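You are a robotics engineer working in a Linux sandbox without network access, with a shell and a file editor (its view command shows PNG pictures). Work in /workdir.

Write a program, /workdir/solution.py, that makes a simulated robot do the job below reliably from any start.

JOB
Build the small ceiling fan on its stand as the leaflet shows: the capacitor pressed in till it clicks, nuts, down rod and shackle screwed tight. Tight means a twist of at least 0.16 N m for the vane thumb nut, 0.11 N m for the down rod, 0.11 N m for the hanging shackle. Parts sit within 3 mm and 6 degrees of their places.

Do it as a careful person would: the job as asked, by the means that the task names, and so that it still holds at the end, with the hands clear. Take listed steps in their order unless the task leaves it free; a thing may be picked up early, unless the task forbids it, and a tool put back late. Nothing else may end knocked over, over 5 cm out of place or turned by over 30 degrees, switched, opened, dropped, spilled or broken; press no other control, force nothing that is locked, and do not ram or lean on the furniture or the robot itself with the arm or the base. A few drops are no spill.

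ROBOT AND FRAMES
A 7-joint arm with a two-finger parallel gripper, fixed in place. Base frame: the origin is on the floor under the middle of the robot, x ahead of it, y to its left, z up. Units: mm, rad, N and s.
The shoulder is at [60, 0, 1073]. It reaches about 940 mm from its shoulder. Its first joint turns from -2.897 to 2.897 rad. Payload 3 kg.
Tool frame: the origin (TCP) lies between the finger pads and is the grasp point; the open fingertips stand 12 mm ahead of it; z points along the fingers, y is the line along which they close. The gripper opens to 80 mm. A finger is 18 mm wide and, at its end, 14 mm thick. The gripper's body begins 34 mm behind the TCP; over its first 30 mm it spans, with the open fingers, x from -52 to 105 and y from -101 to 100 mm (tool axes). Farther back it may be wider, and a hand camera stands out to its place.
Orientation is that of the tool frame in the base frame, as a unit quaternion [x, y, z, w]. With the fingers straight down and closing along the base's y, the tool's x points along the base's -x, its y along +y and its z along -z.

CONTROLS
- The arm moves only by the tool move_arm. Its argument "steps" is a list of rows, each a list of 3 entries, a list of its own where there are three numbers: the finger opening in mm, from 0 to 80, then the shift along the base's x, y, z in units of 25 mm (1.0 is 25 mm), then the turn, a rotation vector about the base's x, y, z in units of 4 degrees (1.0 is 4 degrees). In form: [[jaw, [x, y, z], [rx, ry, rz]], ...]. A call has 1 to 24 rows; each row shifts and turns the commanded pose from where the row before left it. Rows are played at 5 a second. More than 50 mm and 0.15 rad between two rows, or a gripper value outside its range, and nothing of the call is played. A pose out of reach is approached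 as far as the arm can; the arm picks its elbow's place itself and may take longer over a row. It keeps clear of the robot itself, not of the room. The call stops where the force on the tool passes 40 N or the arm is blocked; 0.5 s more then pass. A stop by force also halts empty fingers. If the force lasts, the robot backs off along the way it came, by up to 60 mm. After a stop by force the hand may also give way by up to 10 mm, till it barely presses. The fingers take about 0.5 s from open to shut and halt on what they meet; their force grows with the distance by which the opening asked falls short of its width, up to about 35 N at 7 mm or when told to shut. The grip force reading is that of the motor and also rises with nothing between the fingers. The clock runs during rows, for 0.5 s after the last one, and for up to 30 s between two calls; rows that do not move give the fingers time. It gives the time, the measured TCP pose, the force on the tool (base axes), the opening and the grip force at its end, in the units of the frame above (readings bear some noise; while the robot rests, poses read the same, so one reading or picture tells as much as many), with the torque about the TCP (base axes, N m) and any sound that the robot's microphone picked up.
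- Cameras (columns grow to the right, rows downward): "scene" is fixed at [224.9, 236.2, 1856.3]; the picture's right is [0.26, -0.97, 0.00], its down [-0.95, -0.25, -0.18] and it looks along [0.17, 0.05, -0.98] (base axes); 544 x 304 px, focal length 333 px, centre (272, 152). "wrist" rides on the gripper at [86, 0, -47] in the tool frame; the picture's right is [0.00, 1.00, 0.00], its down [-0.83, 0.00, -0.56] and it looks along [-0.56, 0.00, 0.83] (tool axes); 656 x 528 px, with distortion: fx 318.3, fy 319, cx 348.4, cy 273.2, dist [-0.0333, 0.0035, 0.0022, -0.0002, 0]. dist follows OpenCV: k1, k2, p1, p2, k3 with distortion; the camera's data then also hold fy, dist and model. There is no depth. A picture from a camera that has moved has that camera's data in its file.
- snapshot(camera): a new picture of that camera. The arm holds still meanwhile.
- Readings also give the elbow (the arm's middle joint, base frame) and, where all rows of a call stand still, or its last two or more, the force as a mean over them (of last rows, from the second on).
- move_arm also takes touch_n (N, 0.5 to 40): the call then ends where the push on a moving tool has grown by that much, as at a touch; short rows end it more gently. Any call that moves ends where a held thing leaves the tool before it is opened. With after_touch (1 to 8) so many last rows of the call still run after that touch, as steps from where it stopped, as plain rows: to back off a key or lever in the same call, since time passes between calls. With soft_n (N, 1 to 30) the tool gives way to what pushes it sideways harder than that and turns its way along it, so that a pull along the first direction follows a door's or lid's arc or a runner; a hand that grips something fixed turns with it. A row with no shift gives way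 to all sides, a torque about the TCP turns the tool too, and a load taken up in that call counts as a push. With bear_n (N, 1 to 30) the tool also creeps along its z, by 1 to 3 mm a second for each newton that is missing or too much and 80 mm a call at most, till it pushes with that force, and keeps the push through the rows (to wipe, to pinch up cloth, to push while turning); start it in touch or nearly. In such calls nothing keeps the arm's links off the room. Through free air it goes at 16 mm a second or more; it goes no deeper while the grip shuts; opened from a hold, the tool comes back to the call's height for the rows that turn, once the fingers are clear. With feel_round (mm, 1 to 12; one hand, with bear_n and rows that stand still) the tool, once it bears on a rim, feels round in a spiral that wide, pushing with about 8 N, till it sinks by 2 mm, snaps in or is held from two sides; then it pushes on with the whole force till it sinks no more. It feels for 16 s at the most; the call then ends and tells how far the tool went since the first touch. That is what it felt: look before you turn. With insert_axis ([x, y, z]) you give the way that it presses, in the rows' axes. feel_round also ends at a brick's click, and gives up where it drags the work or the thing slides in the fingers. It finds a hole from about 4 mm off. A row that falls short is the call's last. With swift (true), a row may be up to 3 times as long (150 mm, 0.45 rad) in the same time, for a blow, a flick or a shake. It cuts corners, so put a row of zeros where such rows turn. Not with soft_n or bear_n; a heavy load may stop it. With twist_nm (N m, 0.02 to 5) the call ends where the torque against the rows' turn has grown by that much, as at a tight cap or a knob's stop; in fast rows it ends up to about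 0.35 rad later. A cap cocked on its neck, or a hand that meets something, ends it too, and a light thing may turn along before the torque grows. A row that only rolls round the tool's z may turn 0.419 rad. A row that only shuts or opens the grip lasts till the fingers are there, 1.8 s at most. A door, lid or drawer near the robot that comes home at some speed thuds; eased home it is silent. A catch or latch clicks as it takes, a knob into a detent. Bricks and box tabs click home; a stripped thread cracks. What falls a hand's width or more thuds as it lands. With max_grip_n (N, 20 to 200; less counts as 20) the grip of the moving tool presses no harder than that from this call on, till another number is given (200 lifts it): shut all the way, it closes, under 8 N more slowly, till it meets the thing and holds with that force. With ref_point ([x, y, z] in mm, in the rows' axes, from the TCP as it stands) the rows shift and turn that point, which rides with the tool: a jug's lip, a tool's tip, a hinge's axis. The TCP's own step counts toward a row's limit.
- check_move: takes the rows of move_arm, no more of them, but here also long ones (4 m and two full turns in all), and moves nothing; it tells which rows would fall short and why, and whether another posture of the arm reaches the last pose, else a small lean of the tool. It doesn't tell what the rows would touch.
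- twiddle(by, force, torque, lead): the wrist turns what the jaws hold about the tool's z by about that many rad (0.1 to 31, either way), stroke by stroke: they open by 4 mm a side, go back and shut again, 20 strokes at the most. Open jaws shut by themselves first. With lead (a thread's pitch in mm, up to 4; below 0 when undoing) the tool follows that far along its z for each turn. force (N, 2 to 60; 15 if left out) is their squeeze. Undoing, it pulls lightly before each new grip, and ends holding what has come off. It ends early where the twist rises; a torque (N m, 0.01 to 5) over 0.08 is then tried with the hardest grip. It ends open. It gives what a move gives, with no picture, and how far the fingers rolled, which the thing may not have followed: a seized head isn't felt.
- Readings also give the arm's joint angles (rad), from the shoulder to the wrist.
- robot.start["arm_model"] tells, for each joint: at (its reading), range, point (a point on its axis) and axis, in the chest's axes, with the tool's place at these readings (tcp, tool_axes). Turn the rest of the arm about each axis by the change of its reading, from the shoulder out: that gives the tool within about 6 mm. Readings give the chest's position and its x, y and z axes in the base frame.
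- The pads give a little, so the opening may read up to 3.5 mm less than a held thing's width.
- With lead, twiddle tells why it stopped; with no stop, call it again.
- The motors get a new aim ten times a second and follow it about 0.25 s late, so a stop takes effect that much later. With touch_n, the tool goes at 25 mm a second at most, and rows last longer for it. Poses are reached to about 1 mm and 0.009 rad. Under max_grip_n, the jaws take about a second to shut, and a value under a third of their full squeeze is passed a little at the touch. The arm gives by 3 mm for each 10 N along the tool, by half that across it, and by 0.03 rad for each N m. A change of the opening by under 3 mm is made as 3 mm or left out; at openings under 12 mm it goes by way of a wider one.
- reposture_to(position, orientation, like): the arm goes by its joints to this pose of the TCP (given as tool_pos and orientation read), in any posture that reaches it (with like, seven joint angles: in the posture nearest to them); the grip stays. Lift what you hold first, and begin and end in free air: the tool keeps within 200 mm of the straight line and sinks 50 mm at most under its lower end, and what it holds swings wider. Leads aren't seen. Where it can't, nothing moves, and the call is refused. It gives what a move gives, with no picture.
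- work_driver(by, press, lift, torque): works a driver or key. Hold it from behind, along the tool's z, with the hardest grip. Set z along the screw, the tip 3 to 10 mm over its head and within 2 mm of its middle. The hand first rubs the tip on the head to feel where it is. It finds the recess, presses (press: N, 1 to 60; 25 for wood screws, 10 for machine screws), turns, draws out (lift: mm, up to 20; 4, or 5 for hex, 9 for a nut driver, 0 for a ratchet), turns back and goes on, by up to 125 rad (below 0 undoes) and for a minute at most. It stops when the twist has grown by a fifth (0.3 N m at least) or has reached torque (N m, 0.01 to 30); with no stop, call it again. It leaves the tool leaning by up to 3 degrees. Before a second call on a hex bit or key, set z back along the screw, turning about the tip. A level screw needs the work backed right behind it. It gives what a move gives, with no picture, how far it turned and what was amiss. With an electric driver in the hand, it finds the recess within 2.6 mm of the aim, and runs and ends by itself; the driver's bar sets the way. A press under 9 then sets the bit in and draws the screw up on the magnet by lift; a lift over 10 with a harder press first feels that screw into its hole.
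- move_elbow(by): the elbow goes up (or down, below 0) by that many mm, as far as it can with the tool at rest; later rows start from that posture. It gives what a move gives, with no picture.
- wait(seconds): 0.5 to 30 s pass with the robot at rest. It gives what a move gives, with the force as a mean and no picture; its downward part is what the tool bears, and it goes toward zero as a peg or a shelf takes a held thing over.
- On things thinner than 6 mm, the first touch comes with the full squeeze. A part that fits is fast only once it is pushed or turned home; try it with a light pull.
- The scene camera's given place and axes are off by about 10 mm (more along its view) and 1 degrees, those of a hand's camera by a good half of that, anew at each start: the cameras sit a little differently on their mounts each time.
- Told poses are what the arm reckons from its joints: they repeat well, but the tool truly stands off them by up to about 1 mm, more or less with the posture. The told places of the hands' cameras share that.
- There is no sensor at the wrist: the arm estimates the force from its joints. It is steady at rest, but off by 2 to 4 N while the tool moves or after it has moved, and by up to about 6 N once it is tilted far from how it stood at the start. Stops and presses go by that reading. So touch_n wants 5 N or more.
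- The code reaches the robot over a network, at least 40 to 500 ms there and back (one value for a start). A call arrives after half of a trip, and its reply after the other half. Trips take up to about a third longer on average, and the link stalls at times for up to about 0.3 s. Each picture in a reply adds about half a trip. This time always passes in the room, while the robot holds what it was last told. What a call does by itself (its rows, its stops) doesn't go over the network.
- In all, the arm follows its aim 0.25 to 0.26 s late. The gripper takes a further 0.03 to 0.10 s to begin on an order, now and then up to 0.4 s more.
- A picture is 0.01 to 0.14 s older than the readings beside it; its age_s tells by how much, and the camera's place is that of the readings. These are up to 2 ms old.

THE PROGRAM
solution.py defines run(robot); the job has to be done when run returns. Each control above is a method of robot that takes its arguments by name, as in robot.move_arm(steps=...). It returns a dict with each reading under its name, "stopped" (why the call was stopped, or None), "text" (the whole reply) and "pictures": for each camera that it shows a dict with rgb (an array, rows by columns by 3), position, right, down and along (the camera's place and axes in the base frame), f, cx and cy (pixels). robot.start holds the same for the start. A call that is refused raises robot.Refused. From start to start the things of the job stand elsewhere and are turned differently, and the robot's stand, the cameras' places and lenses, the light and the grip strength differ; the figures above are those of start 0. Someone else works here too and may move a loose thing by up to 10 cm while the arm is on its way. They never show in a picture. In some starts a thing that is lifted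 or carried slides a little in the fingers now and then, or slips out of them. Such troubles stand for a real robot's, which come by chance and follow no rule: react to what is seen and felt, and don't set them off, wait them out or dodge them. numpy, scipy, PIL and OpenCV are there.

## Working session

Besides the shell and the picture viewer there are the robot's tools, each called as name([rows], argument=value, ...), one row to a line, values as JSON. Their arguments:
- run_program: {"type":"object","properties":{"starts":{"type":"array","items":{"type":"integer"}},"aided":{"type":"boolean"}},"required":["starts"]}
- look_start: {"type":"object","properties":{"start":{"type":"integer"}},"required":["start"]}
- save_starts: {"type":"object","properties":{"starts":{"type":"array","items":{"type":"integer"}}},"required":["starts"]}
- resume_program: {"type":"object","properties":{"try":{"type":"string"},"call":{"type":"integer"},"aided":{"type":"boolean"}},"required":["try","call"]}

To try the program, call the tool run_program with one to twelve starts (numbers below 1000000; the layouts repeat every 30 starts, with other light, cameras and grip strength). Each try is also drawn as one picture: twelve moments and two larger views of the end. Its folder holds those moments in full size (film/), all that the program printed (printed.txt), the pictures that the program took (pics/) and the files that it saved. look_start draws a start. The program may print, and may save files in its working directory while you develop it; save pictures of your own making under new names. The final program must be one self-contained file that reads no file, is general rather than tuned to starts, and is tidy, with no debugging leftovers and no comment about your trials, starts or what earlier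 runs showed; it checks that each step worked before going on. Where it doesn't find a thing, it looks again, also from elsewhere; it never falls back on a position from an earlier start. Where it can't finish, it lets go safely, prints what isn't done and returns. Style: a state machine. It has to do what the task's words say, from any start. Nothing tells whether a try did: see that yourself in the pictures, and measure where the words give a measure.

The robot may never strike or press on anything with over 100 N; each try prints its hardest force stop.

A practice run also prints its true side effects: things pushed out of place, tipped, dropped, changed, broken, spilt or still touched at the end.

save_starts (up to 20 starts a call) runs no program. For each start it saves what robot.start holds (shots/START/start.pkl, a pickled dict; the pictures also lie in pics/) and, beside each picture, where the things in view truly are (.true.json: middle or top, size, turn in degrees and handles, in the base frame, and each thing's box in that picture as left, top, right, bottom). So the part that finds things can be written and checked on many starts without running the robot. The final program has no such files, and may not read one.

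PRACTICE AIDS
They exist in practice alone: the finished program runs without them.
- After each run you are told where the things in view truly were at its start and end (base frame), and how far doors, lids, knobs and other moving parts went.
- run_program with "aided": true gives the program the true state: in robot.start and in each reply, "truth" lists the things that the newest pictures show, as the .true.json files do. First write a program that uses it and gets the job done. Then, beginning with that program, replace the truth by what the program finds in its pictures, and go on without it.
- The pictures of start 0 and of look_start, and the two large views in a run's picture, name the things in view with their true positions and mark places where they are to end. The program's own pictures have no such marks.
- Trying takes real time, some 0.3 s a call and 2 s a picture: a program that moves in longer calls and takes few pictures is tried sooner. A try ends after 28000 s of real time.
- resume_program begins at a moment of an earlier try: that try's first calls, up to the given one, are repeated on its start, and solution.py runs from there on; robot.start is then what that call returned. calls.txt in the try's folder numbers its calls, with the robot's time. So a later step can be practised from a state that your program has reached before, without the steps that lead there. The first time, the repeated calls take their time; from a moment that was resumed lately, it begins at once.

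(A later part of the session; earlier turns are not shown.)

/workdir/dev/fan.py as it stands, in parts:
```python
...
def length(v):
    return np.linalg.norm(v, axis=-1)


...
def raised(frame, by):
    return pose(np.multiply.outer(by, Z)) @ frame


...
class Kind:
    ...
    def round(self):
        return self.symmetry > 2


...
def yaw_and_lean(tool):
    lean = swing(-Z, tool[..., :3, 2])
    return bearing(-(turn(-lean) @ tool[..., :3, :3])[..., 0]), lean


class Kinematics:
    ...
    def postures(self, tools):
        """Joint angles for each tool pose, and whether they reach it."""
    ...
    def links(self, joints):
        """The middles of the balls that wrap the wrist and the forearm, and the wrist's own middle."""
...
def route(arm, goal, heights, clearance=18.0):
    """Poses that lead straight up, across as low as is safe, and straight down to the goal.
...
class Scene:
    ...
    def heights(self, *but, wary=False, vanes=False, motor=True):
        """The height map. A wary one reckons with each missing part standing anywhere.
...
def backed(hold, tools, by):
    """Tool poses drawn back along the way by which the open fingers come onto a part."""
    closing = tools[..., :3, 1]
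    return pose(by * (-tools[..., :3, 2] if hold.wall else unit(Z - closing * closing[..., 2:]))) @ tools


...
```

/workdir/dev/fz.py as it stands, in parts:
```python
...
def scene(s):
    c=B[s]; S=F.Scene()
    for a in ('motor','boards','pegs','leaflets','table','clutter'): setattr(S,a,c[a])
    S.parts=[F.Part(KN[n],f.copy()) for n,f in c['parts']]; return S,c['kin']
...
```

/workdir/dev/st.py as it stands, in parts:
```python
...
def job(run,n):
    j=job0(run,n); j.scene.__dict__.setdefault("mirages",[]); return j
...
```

```bash
cd /workdir; sed -n 70,150p runs/022_start51/log.txt | cut -c1-230
```

```text
    seen check [-0.7   0.25  0.  ] [ 0.  -0.  -0.3] score 0.76
    on fan [-0.13  0.08 -0.51] tilt 0.3
234 t=806 cpu=53 INSPECT motor canopy [814. 277. 782.] t0
241 t=825 cpu=57 TAKE motor canopy [814. 277. 782.] t0 H0 lean 12/12 cost 6.2 seat None let 0
    seen take [ 0.27 -0.07 -0.  ] [-0. -0. -0.] score 0.74
    .244 move {'touch_n': 8} p [812.4 277.  815.5] F [-2.1  0.3 -1.2] T0.30 w 40.8 j3 -0.03 j7 0.63 
250 t=842 cpu=57 SET_ASIDE motor canopy [815. 277. 782.] t0
    .253 move {'touch_n': 5} p [816.  -33.4 809.2] F [-0.1  0.5  0.4] T0.19 w 31.2 j3 0.27 j7 -1.15 stopped in row 14: touch
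255 t=855 cpu=57 INSPECT thumb nut [798. 378. 747.] t0
263 t=874 cpu=58 TAKE thumb nut [798. 377. 747.] t0 H0 lean 24/24 cost 4.2 seat 1 let 0
    .264 move  p [822.4 335.3 822. ] F [-0.9 -1.7 -2.9] T0.15 w 33.2 j3 0.34 j7 -1.03 out of reach, approached as far as the arm can: row 7 (row 7: the arm is stretched; short by 6.0 mm and 0.087 rad)
!! take: a pose is out of reach
264 t=878 cpu=58 RECOVER 
265 t=879 cpu=58 REGAIN 
    .266 move  p [821.  334.9 959.1] F [-0.6  2.1 -1.3] T0.02 w 33.2 j3 0.22 j7 -1.03 out of reach, approached as far as the arm can: row 3 (row 3: the arm is stretched; short by 12.0 mm and 0.0 rad)
!! regain: a pose is out of reach
266 t=881 cpu=58 RECOVER 
    .267 move  p [819.4 333.8 974.9] F [ 0.3  1.4 -2. ] T0.00 w 33.2 j3 0.21 j7 -1.03 out of reach, approached as far as the arm can: row 3 (row 3: the arm is stretched; short by 8.0 mm and 0.0 rad)
267 t=882 cpu=58 REGAIN 
    .268 move  p [817.5 332.7 997.2] F [-1.1 -1.2 -0.8] T0.06 w 33.2 j3 0.21 j7 -1.03 out of reach, approached as far as the arm can: row 1 (row 1: the arm is stretched; short by 12.0 mm and 0.0 rad)
!! regain: a pose is out of reach
268 t=883 cpu=58 RECOVER 
    .269 move  p [ 815.5  331.8 1013.2] F [-0.5 -1.9 -1.3] T-0.03 w 33.2 j3 0.21 j7 -1.03 out of reach, approached as far as the arm can: row 3 (row 3: the arm is stretched; short by 9.0 mm and 0.0 rad)
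269 t=884 cpu=58 REGAIN 
    .270 move  p [ 813.5  331.2 1022.6] F [-0.4 -1.5 -1.8] T0.11 w 33.2 j3 0.21 j7 -1.03 out of reach, approached as far as the arm can: row 1 (row 1: the arm is stretched; short by 21.0 mm and 0.0 rad)
!! regain: a pose is out of reach
270 t=885 cpu=58 RECOVER 
    .271 move  p [ 811.5  330.7 1031.6] F [ 0.3 -1.  -2.1] T0.02 w 33.2 j3 0.21 j7 -1.03 out of reach, approached as far as the arm can: row 2 (row 2: the arm is stretched; short by 11.0 mm and 0.0 rad)
271 t=886 cpu=58 REGAIN 
289 t=930 cpu=62 INSPECT thumb nut [798. 378. 747.] t0
297 t=950 cpu=63 TAKE thumb nut [798. 378. 747.] t0 H0 lean 24/24 cost 4.2 seat 1 let 0
    .298 move  p [818.  353.7 824.6] F [ 0.  -0.2 -0.4] T0.14 w 33.2 j3 0.22 j7 -0.99 out of reach, approached as far as the arm can: row 6 (row 6: the arm is stretched; short by 5.0 mm and 0.052 rad)
!! take: a pose is out of reach
298 t=952 cpu=63 RECOVER 
299 t=954 cpu=63 REGAIN 
    .300 move  p [816.1 352.3 972.1] F [-1.5  0.9 -0.9] T0.03 w 33.2 j3 0.14 j7 -0.99 out of reach, approached as far as the arm can: row 4 (row 4: the arm is stretched; short by 36.0 mm and 0.0 rad)
!! regain: a pose is out of reach
300 t=955 cpu=63 RECOVER 
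    .301 move  p [813.8 351.5 987.1] F [-0.9  0.2 -1.2] T0.07 w 33.2 j3 0.10 j7 -1.00 out of reach, approached as far as the arm can: row 3 (row 3: the arm is stretched; short by 9.0 mm and 0.0 rad)
301 t=956 cpu=63 REGAIN 
    .302 move  p [812.7 351.2 996. ] F [-0.3  0.1 -2.1] T0.13 w 33.2 j3 0.10 j7 -1.00 out of reach, approached as far as the arm can: row 1 (row 1: the arm is stretched; short by 19.0 mm and 0.0 rad)
!! regain: a pose is out of reach
302 t=957 cpu=63 RECOVER 
    .303 move  p [ 811.9  349.9 1004.5] F [-0.5 -1.  -2.5] T0.30 w 33.2 j3 0.10 j7 -1.00 out of reach, approached as far as the arm can: row 2 (row 2: the arm is stretched; short by 8.0 mm and 0.0 rad)
303 t=958 cpu=63 REGAIN 
    .304 move  p [ 810.1  349.7 1013.9] F [-1.2 -0.5 -0.4] T0.08 w 33.2 j3 0.10 j7 -0.99 out of reach, approached as far as the arm can: row 1 (row 1: the arm is stretched; short by 30.0 mm and 0.0 rad)
!! regain: a pose is out of reach
304 t=959 cpu=63 RECOVER 
    .305 move  p [ 808.1  349.5 1022.2] F [-0.6 -0.7 -1.5] T0.05 w 33.2 j3 0.08 j7 -1.00 out of reach, approached as far as the arm can: row 2 (row 2: the arm is stretched; short by 9.0 mm and 0.0 rad)
305 t=960 cpu=63 REGAIN 
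    .306 move  p [ 806.9  348.5 1032.5] F [-0.6  0.6 -1.7] T-0.05 w 33.2 j3 0.08 j7 -1.00 out of reach, approached as far as the arm can: row 1 (row 1: the arm is stretched; short by 11.0 mm and 0.0 rad)
!! regain: a pose is out of reach
306 t=961 cpu=63 RECOVER 
    .307 move  p [ 805.8  347.7 1040.4] F [-0.7  0.4 -1.2] T0.07 w 33.2 j3 0.08 j7 -1.00 out of reach, approached as far as the arm can: row 2 (row 2: the arm is stretched; short by 8.0 mm and 0.0 rad)
307 t=962 cpu=63 REGAIN 
325 t=1005 cpu=67 INSPECT thumb nut [798. 378. 747.] t0
333 t=1025 cpu=68 TAKE thumb nut [798. 378. 747.] t0 H0 lean 24/24 cost 4.2 seat 1 let 0
    .334 move  p [817.9 355.7 824.8] F [-0.6 -1.1 -1.3] T0.23 w 33.2 j3 0.19 j7 -0.98 out of reach, approached as far as the arm can: row 6 (row 6: the arm is stretched; short by 3.0 mm and 0.035 rad)
!! take: a pose is out of reach
334 t=1028 cpu=68 RECOVER 
335 t=1029 cpu=68 REGAIN 
    .336 move  p [816.8 355.1 960.9] F [-0.8  0.8 -2.7] T0.07 w 33.2 j3 0.12 j7 -0.99 out of reach, approached as far as the arm can: row 3 (row 3: the arm is stretched; short by 12.0 mm and 0.0 rad)
!! regain: a pose is out of reach
336 t=1030 cpu=68 RECOVER 
    .337 move  p [814.8 353.7 984.3] F [-0.1  0.4 -1.6] T-0.01 w 33.2 j3 0.12 j7 -0.99 out of reach, approached as far as the arm can: row 4 (row 4: the arm is stretched; short by 9.0 mm and 0.0 rad)
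337 t=1032 cpu=68 REGAIN 
    .338 move  p [813.9 353.  994. ] F [-0.3  1.  -1.6] T0.00 w 33.2 j3 0.12 j7 -0.99 out of reach, approached as far as the arm can: row 1 (row 1: the arm is stretched; short by 20.0 mm and 0.0 rad)
!! regain: a pose is out of reach
338 t=1033 cpu=68 RECOVER 
    .339 move  p [ 812.   352.2 1002.8] F [-0.4  0.9 -2. ] T0.05 w 33.2 j3 0.11 j7 -0.99 out of reach, approached as far as the arm can: row 2 (row 2: the arm is stretched; short by 7.0 mm and 0.0 rad)
339 t=1034 cpu=68 REGAIN 
    .340 move  p [ 810.6  351.5 1012.1] F [-1.3  0.9 -1.9] T0.00 w 33.2 j3 0.11 j7 -0.99 out of reach, approached as far as the arm can: row 1 (row 1: the arm is stretched; short by 32.0 mm and 0.0 rad)
!! regain: a pose is out of reach
340 t=1034 cpu=68 RECOVER 
    .341 move  p [ 809.6  350.9 1022.3] F [-1.2  1.1 -0.7] T0.09 w 33.2 j3 0.10 j7 -0.99 out of reach, approached as far as the arm can: row 2 (row 2: the arm is stretched; short by 10.0 mm and 0.0 rad)
341 t=1036 cpu=68 REGAIN 
    .342 move  p [ 807.3  350.5 1033.4] F [-0.4  0.5 -1.6] T0.09 w 33.2 j3 0.11 j7 -0.98 out of reach, approached as far as the arm can: row 1 (row 1: the arm is stretched; short by 12.0 mm and 0.0 rad)
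!! regain: a pose is out of reach
342 t=1036 cpu=68 RECOVER 
    .343 move  p [ 807.1  349.6 1040.8] F [ 1.2 -0.1 -1.2] T0.05 w 33.2 j3 0.10 j7 -0.98 out of reach, approached as far as the arm can: row 2 (row 2: the arm is stretched; short by 8.0 mm and 0.0 rad)
343 t=1038 cpu=68 REGAIN 
```

```bash
cd /workdir; cat src/60_world.py src/80_planner.py
```

```text
# --------------------------------------------------------------- free space and routes

class HeightMap:
    """The height of the highest thing over each spot of the table."""

    CELL, CORNER, SIZE = 2.0, np.array([-500.0, -1100.0]), (850, 1100)
    LINK_RADIUS = 62.0

    def __init__(self, clouds, lowest=TABLE):
        self.tops = np.full(self.SIZE, lowest, np.float32)
        for points in clouds:
            np.maximum.at(self.tops, self.cells(points), points[:, 2])
        self.widened = {}

    def cells(self, points):
        return tuple(((points[..., k] - self.CORNER[k]) / self.CELL + 0.5).astype(int).clip(0, self.SIZE[k] - 1)
                     for k in (0, 1))

    def under(self, points):
        return self.tops[self.cells(points)]

    def spread(self, margin):
        if margin not in self.widened:
            cells = round(margin / self.CELL)
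            square = cv2.dilate(self.tops, None, iterations=round(0.42 * cells))
            self.widened[margin] = cv2.dilate(square, cv2.getStructuringElement(cv2.MORPH_CROSS, (3, 3)),
                                              iterations=cells - round(0.42 * cells))
        return self.widened[margin]

    def gap(self, points, margin):
        """How far the lowest of the points stands over all that is within `margin` of it sideways."""
        return (points[..., 2] - self.spread(margin)[self.cells(points)]).min(-1)

    def gap_of(self, frames, points, margin):
        """The same for the points of a body in each of many poses."""
        to_cells = np.diag([1 / self.CELL, 1 / self.CELL, 1, 1]) @ pose((*(self.CELL / 2 - self.CORNER), 0))
        points = np.c_[points, np.ones(len(points))].T.astype(np.float32)
        x, y, z = ((to_cells @ frames)[:, k].astype(np.float32) @ points for k in range(3))
        return (z - self.spread(margin).take(x.astype(np.int32) * self.SIZE[1] + y.astype(np.int32), mode="clip")).min(1)

    def link_gap(self, links):
        return np.minimum(self.gap(links, 36) - self.LINK_RADIUS, self.gap(links, 60) - 0.6 * self.LINK_RADIUS)


def route(arm, goal, heights, clearance=18.0):
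    """Poses that lead straight up, across as low as is safe, and straight down to the goal.

    On the way across, the joints turn evenly, so that none of them meets its stop.
    """
    kinematics, ends = arm.kinematics, np.array([arm.tool, goal])
    last = kinematics.postures(goal[None])[0][0]
    count = int(max(length((goal - arm.tool)[:2, 3]) / 10, np.abs(last - arm.joints).max() / 0.05, 1)) + 2
    shares = np.linspace(0, 1, count)[:, None]
    joints = arm.joints + shares * (last - arm.joints)
    poses = kinematics.forward(joints)[2]
    misses = (ends - poses[[0, -1]])[:, :3, 3]
    poses[:, :3, 3] += misses[0] + shares * (misses[1] - misses[0])
    poses[[0, -1]] = ends
    body = [HAND.surface(14.0), fingers(round(max(arm.width, arm.opening))).surface(8.0)]
    body = np.vstack(body if arm.load is None else body + [arm.load])
    gap = np.minimum(heights.gap_of(poses, body, 16), heights.link_gap(kinematics.links(joints)[0]))
    arch = np.maximum(poses[:, 2, 3] + clearance - gap, np.linspace(*ends[:, 2, 3], count))
    needed = arch.copy()
    for a, b in itertools.combinations(range(count), 2):
        arch[a:b + 1] = np.maximum(arch[a:b + 1], np.linspace(needed[a], needed[b], b - a + 1))
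    poses[:, 2, 3] = arch
    chosen = sorted({*range(0, count, 2), count - 1})
    return [*poses[chosen], goal]


def viewpoint(arm, heights, target, distance, azimuth, slant):
    """A free tool pose that shows the target from about that side, or None."""
    tries = grid(np.arange(0, 200, 20), np.array([1, 0.6, 0.2, -0.5]), circle(24))
    further, share, roll = tries.T
    toward = -(heading(azimuth) * np.sin(slant * share)[:, None] + np.outer(np.cos(slant * share), Z))
    axes = turn(swing(Z, toward)) @ about(Z, roll) @ about(X, -7 * DEG)
    tools = pose(target - toward * (distance + further)[:, None], axes) @ inverse(CAMERA_MOUNT)
    joints, reached = arm.kinematics.postures(tools)
    links, wrist = arm.kinematics.links(joints)
    body = np.vstack([HAND.surface(14.0), fingers(round(arm.opening)).surface(8.0)])
    free = np.minimum(heights.gap_of(tools, body, 16), heights.link_gap(links)) > 15
    free &= reached & arm.kinematics.at_ease(joints, wrist, 0.25, 20)
    lean = length(yaw_and_lean(tools)[1])
    cost = further / 60 + 2 * (1 - share) + 2 * lean ** 2 + 0.1 * np.abs(joints[:, 6] - arm.joints[6])
    return tools[np.where(free, cost, np.inf).argmin()] if free.any() else None


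# ---------------------------------------------------------------------- choosing the grip

PAD_MIDDLE = 3.0
MOST_LEAN = 58 * DEG
REGRIP_COST = 4.0
NEIGHBOURHOOD = 200.0


@dataclasses.dataclass(eq=False)
class Move:
    """How to take a part and where to put it: on a seat, or aside if `seat` is None.

    `grip` is the tool's pose in the part's frame, `tool` its pose at the taking, and `goal` the
    part's pose when it is let go.
    """

    part: Part
    hold: Hold
    grip: np.ndarray
    tool: np.ndarray
    goal: np.ndarray
    seat: int
    cost: float


@functools.cache
def grips(kind, hold, cramped):
    """The tool's poses in the part's frame for a hold, and their costs. Cramped ones use the pads' ends."""
    found, costs = [], []
    leans = np.arange(hold.leans[0], hold.leans[1] + 1, 4) * DEG
    offsets = itertools.product((0, 3, 4.5, 6, 8.5), (-5, 0, 5)) if cramped else ((0, 0), (3, 0), (6, 0))
    for spin, lean, (back, side) in itertools.product(hold.spins, leans, offsets):
        axes = about(Z, spin * DEG) @ about(X, hold.endwise * np.pi / 2) @ about(Y, lean) @ pointing_down(0.0)
        grip = pose(hold.centre - axes @ (side, 0, PAD_MIDDLE + back), axes)
        points = place(inverse(grip), kind.shape.surface(3.0))
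        behind = points[points[:, 2] < -5] - 4 * Z
        if not (HAND.contains(behind).any() or fingers(round(hold.opening)).contains(points).any()):
            found.append(grip)
            costs.append(0.5 * abs(np.sin(lean / 2)) + 0.03 * (back - 3) ** 2 + 0.2 * abs(side))
    return np.array(found), np.array(costs) + 3 * (hold is not kind.holds[0])


def backed(hold, tools, by):
    """Tool poses drawn back along the way by which the open fingers come onto a part."""
    closing = tools[..., :3, 1]
    return pose(by * (-tools[..., :3, 2] if hold.wall else unit(Z - closing * closing[..., 2:]))) @ tools


def room(tools, opening, heights, spare=0):
    """How far the hand could sink from each pose, keeping its least distance plus `spare` sideways."""
    gaps = [np.minimum(heights.gap_of(some, fingers(round(opening)).surface(3.5), 2 + spare) - 1.4,
                       heights.gap_of(some, HAND.surface(12.0), 8 + 2 * spare) - 4 - spare)
            for some in np.array_split(tools, len(tools) // 50 + 1)]
    return np.concatenate(gaps)


def ease(kinematics, tools, heights):
    """The cost of the arm's posture at each tool pose; infinite where it will not do."""
    joints, reached = kinematics.postures(tools)
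    links, wrist = kinematics.links(joints)
    cost = 2 * length(yaw_and_lean(tools)[1]) ** 2 + 0.1 * (joints[:, 6] - kinematics.range[6].mean()) ** 2
    for angle, distance in ((0.6, 60), (0.4, 35), (0.25, 20)):
        cost += 0.7 * ~kinematics.at_ease(joints, wrist, angle, distance)
    usable = reached & kinematics.at_ease(joints, wrist, 0.15, 8) & (heights.link_gap(links) > 5)
    return np.where(usable, cost, np.inf)


def upright_pose(kinematics, position, heights, opening, yaws=circle(24)):
    """The easiest free tool pose that points straight down at a position, and its cost."""
    tools = pose(position, pointing_down(yaws))
    cost = ease(kinematics, tools, heights) + 10 * np.maximum(-room(tools, opening, heights), 0)
    return tools[cost.argmin()], cost.min()


class Planner:
    """Finds the cheapest way for one part to a seat: in one grip, or by way of resting places.

    The parts in `gone` are reckoned to be out of the way. The resting places keep clear of the `shunned` part.
    """

    def __init__(self, kinematics, scene, part, seat, gone=(), shunned=None):
        self.kinematics, self.scene, self.part, self.kind, self.seat = kinematics, scene, part, part.kind, seat
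        self.shunned, self.now = shunned, scene.heights(part, *gone)
        self.later = self.now if self.kind is VANES else scene.heights(part, *gone, vanes=True)

    def reaching(self, hold, frames, some_grips, heights, may_rise=0.0, most_slope=0.8):
        """For each grip, the least cost over the part's poses, and the tool's pose for that."""
        tools = (frames[None] @ some_grips[:, None]).reshape(-1, 4, 4)
        cost, rise = np.full(len(tools), np.inf), np.zeros(len(tools))
        live = np.flatnonzero((-tools[:, 2, 2] > np.cos(MOST_LEAN)) & (np.abs(tools[:, 2, 1]) < most_slope))
        rise[live] = np.maximum(-room(tools[live], hold.opening, heights), 0)
        live, tools = live[rise[live] <= may_rise], raised(tools, rise)
        live = live[room(backed(hold, tools[live], 15), hold.opening, heights) >= 0]
        if len(live):
            cost[live] = ease(self.kinematics, tools[live], heights) + rise[live] / 60 + 4 * tools[live, 2, 1] ** 2
            live = live[np.isfinite(cost[live])]
            for spare in (2, 6):
                cost[live] += room(tools[live], hold.opening, heights, spare) < -0.01
        best = np.arange(len(some_grips)) * len(frames) + cost.reshape(len(some_grips), -1).argmin(1)
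        return cost[best], tools[best]

    def taking(self, hold, some_grips, heights):
        """The costs and tool poses for taking the part where it lies. A pose that has failed costs more."""
        kind, frame = self.kind, self.part.frame
        frames = (pose(frame[:3, 3], stood(frame[:3, 2])) if kind.round else frame) @ turns(kind.symmetry)
        if kind.reversible:
            frames = np.concatenate([frames, spun(kind.shape, frames, X, np.pi)])
        cost, tools = self.reaching(hold, frames, some_grips, heights)
        for failed in self.scene.failed:
            cost += 4 * (length((tools - failed).reshape(-1, 16) / np.tile((1, 1, 1, 10), 4)) < 0.5)
        return cost, tools

    def seating(self, hold, some_grips):
        """The costs and tool poses for putting the part on its seat, as far down as it goes in the hand."""
        kind, seat = self.kind, self.scene.seat(self.kind, self.seat)
        if hold.makeshift:
            return np.full(len(some_grips), np.inf), some_grips
        frames = raised(seat, 0.0 if kind.snaps else kind.rest) @ turns(1 if kind is VANES else 24)
        cost, tools = self.reaching(hold, frames, some_grips, self.later, kind.entry - 20 if kind.slides else 1.5)
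        camera_outward = np.sum(tools[:, :3, 0] * seat[:3, 0], 1) > 0
        return cost + 3 * (kind is VANES) * camera_outward, tools

    def resting(self, hold, frame, some_grips):
        return self.reaching(hold, frame @ turns(min(self.kind.symmetry, 12)), some_grips, self.later, most_slope=0.25)

    def roomy_spots(self, count=4):
        """The spots of the boards and the table that are clear for the part, and where the hand is freest."""
        scene, heights, radius = self.scene, self.later, self.kind.shape.radius
        spots = np.vstack([scene.table, *(place(board, patch((0, 0), 100, 25, [0])) for board in scene.boards)])
        footprints = spots[:, None] + (min(radius, 45) + 4) * heading(circle(12))
        spots = spots[(heights.gap(spots[:, None], min(radius, 45) + 8) > -0.5)
                      & (np.abs(heights.under(footprints) - spots[:, 2:]).max(1) < 0.5)
                      & (length((spots - scene.motor[:3, 3])[:, :2]) > 150 + 2 * radius)]
        if self.shunned is not None:
            spots = spots[length(spots - self.shunned.middle) > NEIGHBOURHOOD]
        if not len(spots):
            return
        ways = np.concatenate([pointing_down(circle(8), lean * DEG * heading(circle(8) + np.pi / 2))
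                               for lean in (-45, 0, 45)])
        tools = pose(spots[:, None] + 18 * Z, ways).reshape(-1, 4, 4)
        cost = np.where(room(tools, 36, heights, 4) >= 0, ease(self.kinematics, tools, heights), np.inf)
        freedom = np.exp(-cost / 3).reshape(len(spots), -1).sum(1)
        for _ in range(count):
            if freedom.max() > 0:
                spot = spots[freedom.argmax()]
                freedom[length(spots - spot) < 150] = 0
                yield spot

    def places(self):
        """Free poses for the part: a vane's on the rests; others' near the motor's rim, and at roomy spots."""
        shape, scene = self.kind.shape, self.scene
        if self.kind is VANES:
            frames = scene.boards[0] @ pose([(-150, y, VANE_RESTS - BOARD_TOP + 0.3) for y in (-85, 0, 85)])
            return frames[self.later.gap_of(frames, shape.surface(4.0), 8) > -0.5]
        upright = turns(1 if self.kind.round else 4)
        ways = np.vstack([heading(circle(8)), *[-Z] * int(self.part.frame[2, 2] < -0.9)])
        attitudes = np.concatenate([upright, pose(axes=stood(ways)) @ pose(-shape.middle)])
        frames = [pose(spot) @ upright for spot in place(scene.motor, 74 * heading(circle(3))) if shape.radius < 35]
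        frames = np.concatenate([attitudes[:0], *frames, *(pose(spot) @ attitudes for spot in self.roomy_spots())])
        frames = raised(frames, 0.3 - scene.floor().gap_of(frames, shape.surface(4.0), 0))
        return frames[self.later.gap_of(frames, shape.surface(4.0), 6) > -0.5]

    def values(self):
        """For each resting place, the cost of getting from there to the seat."""
        options = [(hold, *grips(self.kind, hold, False)) for hold in self.kind.holds]
        final = np.concatenate([self.seating(hold, some)[0] for hold, some, _ in options])
        there = np.array([np.concatenate([self.resting(hold, frame, some)[0] + cost for hold, some, cost in options])
                          for frame in self.places]).reshape(-1, len(final))
        onward = final
        for _ in range(3):
            values = (there + onward).min(1) + REGRIP_COST
            onward = np.minimum(final, (there + values[:, None]).min(0, initial=np.inf))
        return values

    def setting_aside(self, hold, some_grips):
        """The costs and tool poses for going on by way of a resting place."""
        cost, tools = np.full(len(some_grips), np.inf), some_grips.copy()
        for frame, value in zip(self.places, self.values):
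            if np.isfinite(value):
                there, tools_there = self.resting(hold, frame, some_grips)
                there += value + length((frame - self.part.frame)[:3, 3]) / 300
                better = there < cost
                cost[better], tools[better] = there[better], tools_there[better]
        return cost, tools

    def complete(self, hold, some_grips, costs, tools, aside):
        """The best move that begins with one of these grips, or None."""
        onward, ends = (self.setting_aside if aside else self.seating)(hold, some_grips)
        k = (costs + onward).argmin()
        move = Move(self.part, hold, some_grips[k], tools[k], ends[k] @ inverse(some_grips[k]),
                    None if aside else self.seat, costs[k] + onward[k])
        return move if np.isfinite(move.cost) else None

    def plan(self, cramped, aside):
        moves = []
        for hold in self.kind.holds:
            some, cost = grips(self.kind, hold, cramped)
            first, tools = self.taking(hold, some, self.now)
            live = np.isfinite(first)
            if live.any():
                moves.append(self.complete(hold, some[live], (cost + first)[live], tools[live], aside))
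        return min(filter(None, moves), key=lambda move: move.cost, default=None)

    def best(self, asides=(False, True)):
        """The move to make, or None if the part cannot be taken."""
        return next(filter(None, (self.plan(cramped, aside) for cramped in (False, True) for aside in asides)), None)

    def takeable(self, heights):
        return any(np.isfinite(self.taking(hold, grips(self.kind, hold, False)[0], heights)[0]).any()
                   for hold in self.kind.holds)


def clearing(kinematics, scene, part, shunned=None):
    """The move that gets a part out of the way, or None."""
    return Planner(kinematics, scene, part, scene.free_seats(part.kind)[0], shunned=shunned).best(asides=(True,))


def before_vanes(kinematics, scene):
    """The move that saves a part from being shut in under a vane, or None."""
    vanes = np.vstack([place(scene.seat(VANES, seat), VANE.surface(12.0)) for seat in scene.free_seats(VANES)])
    for part in scene.loose():
        if part.kind is not VANES and length((vanes - part.middle)[:, :2]).min() < 70 + part.kind.shape.radius:
            planner = Planner(kinematics, scene, part, 0, gone=scene.loose())
            if not planner.takeable(planner.later) and (move := clearing(kinematics, scene, part)):
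                return move
    return None


def unblocking(kinematics, scene, part, seat):
    """The move that takes away a neighbour of a part or of its seat which keeps the hand from them, or None."""
    ends = np.array([part.middle, scene.motor[:3, 3]])
    distances = {other: length((ends - other.middle)[:, :2]).min() for other in scene.loose() if other is not part}
    near = sorted((other for other in distances if distances[other] < NEIGHBOURHOOD),
                  key=lambda other: distances[other] + 100 * (other.kind is RODS))
    for gone in [[other] for other in near] + [near]:
        if Planner(kinematics, scene, part, seat, gone).best():
            if move := next(filter(None, (clearing(kinematics, scene, other, part) for other in gone)), None):
                return move
    return None


def next_move(kinematics, scene, kind):
    """The move that brings a part of this kind nearer to its seat, or None.

    Vanes are taken from the motor's side of their board, and the seat over that board is filled last.
    """
    parts = sorted((part for part in scene.loose() if part.kind is kind),
                   key=lambda part: length(part.middle - scene.motor[:3, 3]))
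    seat = max(scene.free_seats(kind), key=lambda seat: length(scene.seat(kind, seat)[:3] @ (100, 0, 0, 1)
                                                               - scene.boards[0][:3, 3]))
    moves = itertools.chain([before_vanes(kinematics, scene)] if kind is VANES else [],
                            (Planner(kinematics, scene, part, seat).best() for part in parts),
                            (unblocking(kinematics, scene, part, seat) for part in parts))
    return next(filter(None, moves), None)


def nearer_place(kinematics, scene, most=44.0):
    """The shift of the stand, toward the arm and as short as will do, that brings all its threads in reach."""
    heights, around = HeightMap([]), scene.heights(motor=False)
    threads = np.vstack([(scene.motor @ kind.seats)[:, :3, 3] + kind.thread.height * Z
                         for kind in LEAFLET_ORDER if kind.thread])
    inward, shifts = bearing(kinematics.shoulder - scene.motor[:3, 3]), [np.zeros(3)]
    for way in heading(inward + np.arange(-40, 41, 20) * DEG):
        along = np.outer(np.linspace(0, most, 5)[1:], way)
        clear = around.gap_of(pose(along) @ scene.motor, MOTOR.surface(4.0), 4) > -0.5
        shifts.extend(along[np.cumprod(clear).astype(bool)])
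    costs = [sum(min(upright_pose(kinematics, thread + shift, heights, 0)[1] ** 2, 50) for thread in threads)
             + (4 + length(shift) / 20) * shift.any() for shift in shifts]
    return shifts[np.argmin(costs)]
```

```bash
cd /workdir/dev; cat st.py; cat > t30.py <<'E'
from st import *
J=job('022_start51',263); K=J.kinematics; a=J.arm; m=J.move
print(K.reach,K.shoulder, K.points, K.axes, K.range, K.tool[:3,3])
a.opening=m.hold.opening
goal=raised(backed(m.hold,m.tool,15),25)
W=np.array(route(a,goal,J.scene.heights()))
j,ok=K.postures(W); l,w=K.links(j)
for p,o,ww,jj in zip(W,ok,w,j): print(p[:3,3],o,length(ww-K.shoulder).round(1),jj,np.degrees(yaw_and_lean(p)[1]))
print(a.joints)
E
OMP_NUM_THREADS=1 python t30.py; grep -n "" ../runs/022_start51/calls.txt | sed -n 263,266p | cut -c1-300
```

```text
import pickle,glob,cv2,numpy as np,fan as F,ds
class U(pickle.Unpickler):
    def persistent_load(s,p):
        K={k.name:k for k in F.LEAFLET_ORDER}
        if p in('robot','none'): return None
        return K[p[1]].holds[p[2]] if p[0]=='hold' else K[p[1]] if p[0]=='kind' else getattr(F,p[1])
def job(run,n):
    j=job0(run,n); j.scene.__dict__.setdefault("mirages",[]); return j
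def job0(run,n):
    f=sorted(g for g in glob.glob(f'/workdir/runs/{run}/s/*.pkl') if int(g.split('/')[-1][:4])<=n)
    k=[g for g in f if g.split('/')[-1][:4]==f[-1].split('/')[-1][:4]]; k=[g for g in k if 'choose' not in g] or k
    return U(open(k[-1],'rb')).load()[0]
def pic(run,n):
    d=pickle.load(open(f'/workdir/runs/{run}/p/{n:04d}.pkl','rb')); d['data']['rgb']=cv2.imread(f'/workdir/runs/{run}/p/{n:04d}.png')[:,:,::-1]
    p=F.Picture(d['data'],d['tool']@d['mount'],d['tool'],d['width']); p.info=d; return p
def nums(run): return [int(g.split('/')[-1][:4]) for g in sorted(glob.glob(f'/workdir/runs/{run}/p/*.pkl'))]
719.3356664839816 [  59.9    0.  1072.9] [[  59.9    0.  1072.9]
 [  59.9    0.  1072.9]
 [-159.3   -1.7 1300.5]
 [-100.7  -16.3 1356.8]
 [ 282.5  -54.4 1279.6]
 [ 282.5  -54.4 1279.6]
 [ 370.5  -60.5 1172.8]] [[ 0.    0.    1.  ]
 [-0.01  1.    0.  ]
 [-0.69 -0.01  0.72]
 [ 0.12  0.98  0.13]
 [ 0.92 -0.06 -0.4 ]
 [ 0.07  1.    0.  ]
 [ 0.    0.   -1.  ]] [[-2.86  2.86]
 [-1.73  1.73]
 [-2.86  2.86]
 [ 0.1   3.04]
 [-2.86  2.86]
 [-0.58  3.12]
 [-3.65  2.08]] [ 370.7  -60.4 1072.8]
263:263 874.4 s snapshot
264:264 877.5 s move_arm
265:265 879.1 s move_arm
266:266 880.6 s move_armTraceback (most recent call last):
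  File "/workdir/dev/t30.py", line 5, in <module>
    goal=raised(backed(m.hold,m.tool,15),25)
         ^^^^^^
NameError: name 'raised' is not defined
```

```bash
cd /workdir; grep -v "^    " runs/022_start53/log.txt | cut -c1-150 | awk 'NR>28' | grep -v "REGAIN\|RECOVER" | head -120
```

```text
236 t=774 cpu=57 INSPECT thumb nut [664. 369. 747.] t0
243 t=789 cpu=59 TAKE thumb nut [664. 369. 747.] t0 H0 lean 8/8 cost 1.1 seat 2 let 0
252 t=801 cpu=59 FIT thumb nut [664. 369. 747.] t0
261 t=814 cpu=59 TIGHTEN thumb nut [351. 472. 831.] t0
273 t=995 cpu=59 CHECK thumb nut [351. 472. 831.] t0
279 t=1009 cpu=66 INSPECT down rod [724. 200. 832.] t0
286 t=1031 cpu=72 TAKE down rod [724. 200. 832.] t0 H0 lean 0/0 cost 5.0 seat None let 0
295 t=1049 cpu=72 SET_ASIDE down rod [723. 200. 832.] t0
299 t=1059 cpu=75 INSPECT capacitor [681. 151. 758.] t90
305 t=1075 cpu=78 TAKE capacitor [681. 151. 758.] t90 H1 lean 0/0 cost 17.6 seat None let 106
314 t=1089 cpu=79 SET_ASIDE capacitor [681. 151. 758.] t90
319 t=1104 cpu=79 INSPECT capacitor [225. 692. 758.] t90
325 t=1116 cpu=80 TAKE capacitor [225. 692. 758.] t90 H0 lean 34/56 cost 5.2 seat 0 let 131
334 t=1130 cpu=80 FIT capacitor [225. 692. 758.] t90
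344 t=1150 cpu=80 CHECK capacitor [408. 438. 830.] t0
349 t=1166 cpu=82 INSPECT down rod [699. -93. 824.] t0
356 t=1184 cpu=82 SEEK 
365 t=1203 cpu=89 INSPECT down rod [698. -93. 824.] t0
371 t=1222 cpu=90 SEEK 
!! no down rod can be taken
503 t=1589 cpu=159 SEEK 
!! no down rod can be taken
572 t=1781 cpu=195 SEEK 
668 t=2045 cpu=247 INSPECT down rod [699. -93. 825.] t0
675 t=2065 cpu=249 SEEK 
!! no down rod can be taken
735 t=2231 cpu=280 SEEK 
!! no down rod can be taken
794 t=2385 cpu=313 SEEK 
!! no down rod can be taken
821 t=2452 cpu=324 SEEK 
!! seek: a pose is out of reach
925 t=2747 cpu=390 LEAVE 
not done: 1 x down rod
not done: 1 x motor canopy
not done: 1 x sleeve
not done: 1 x ceiling canopy
not done: 1 x shackle
END setbacks 26 calls 929 cpu 390 MB 360 done 7
```

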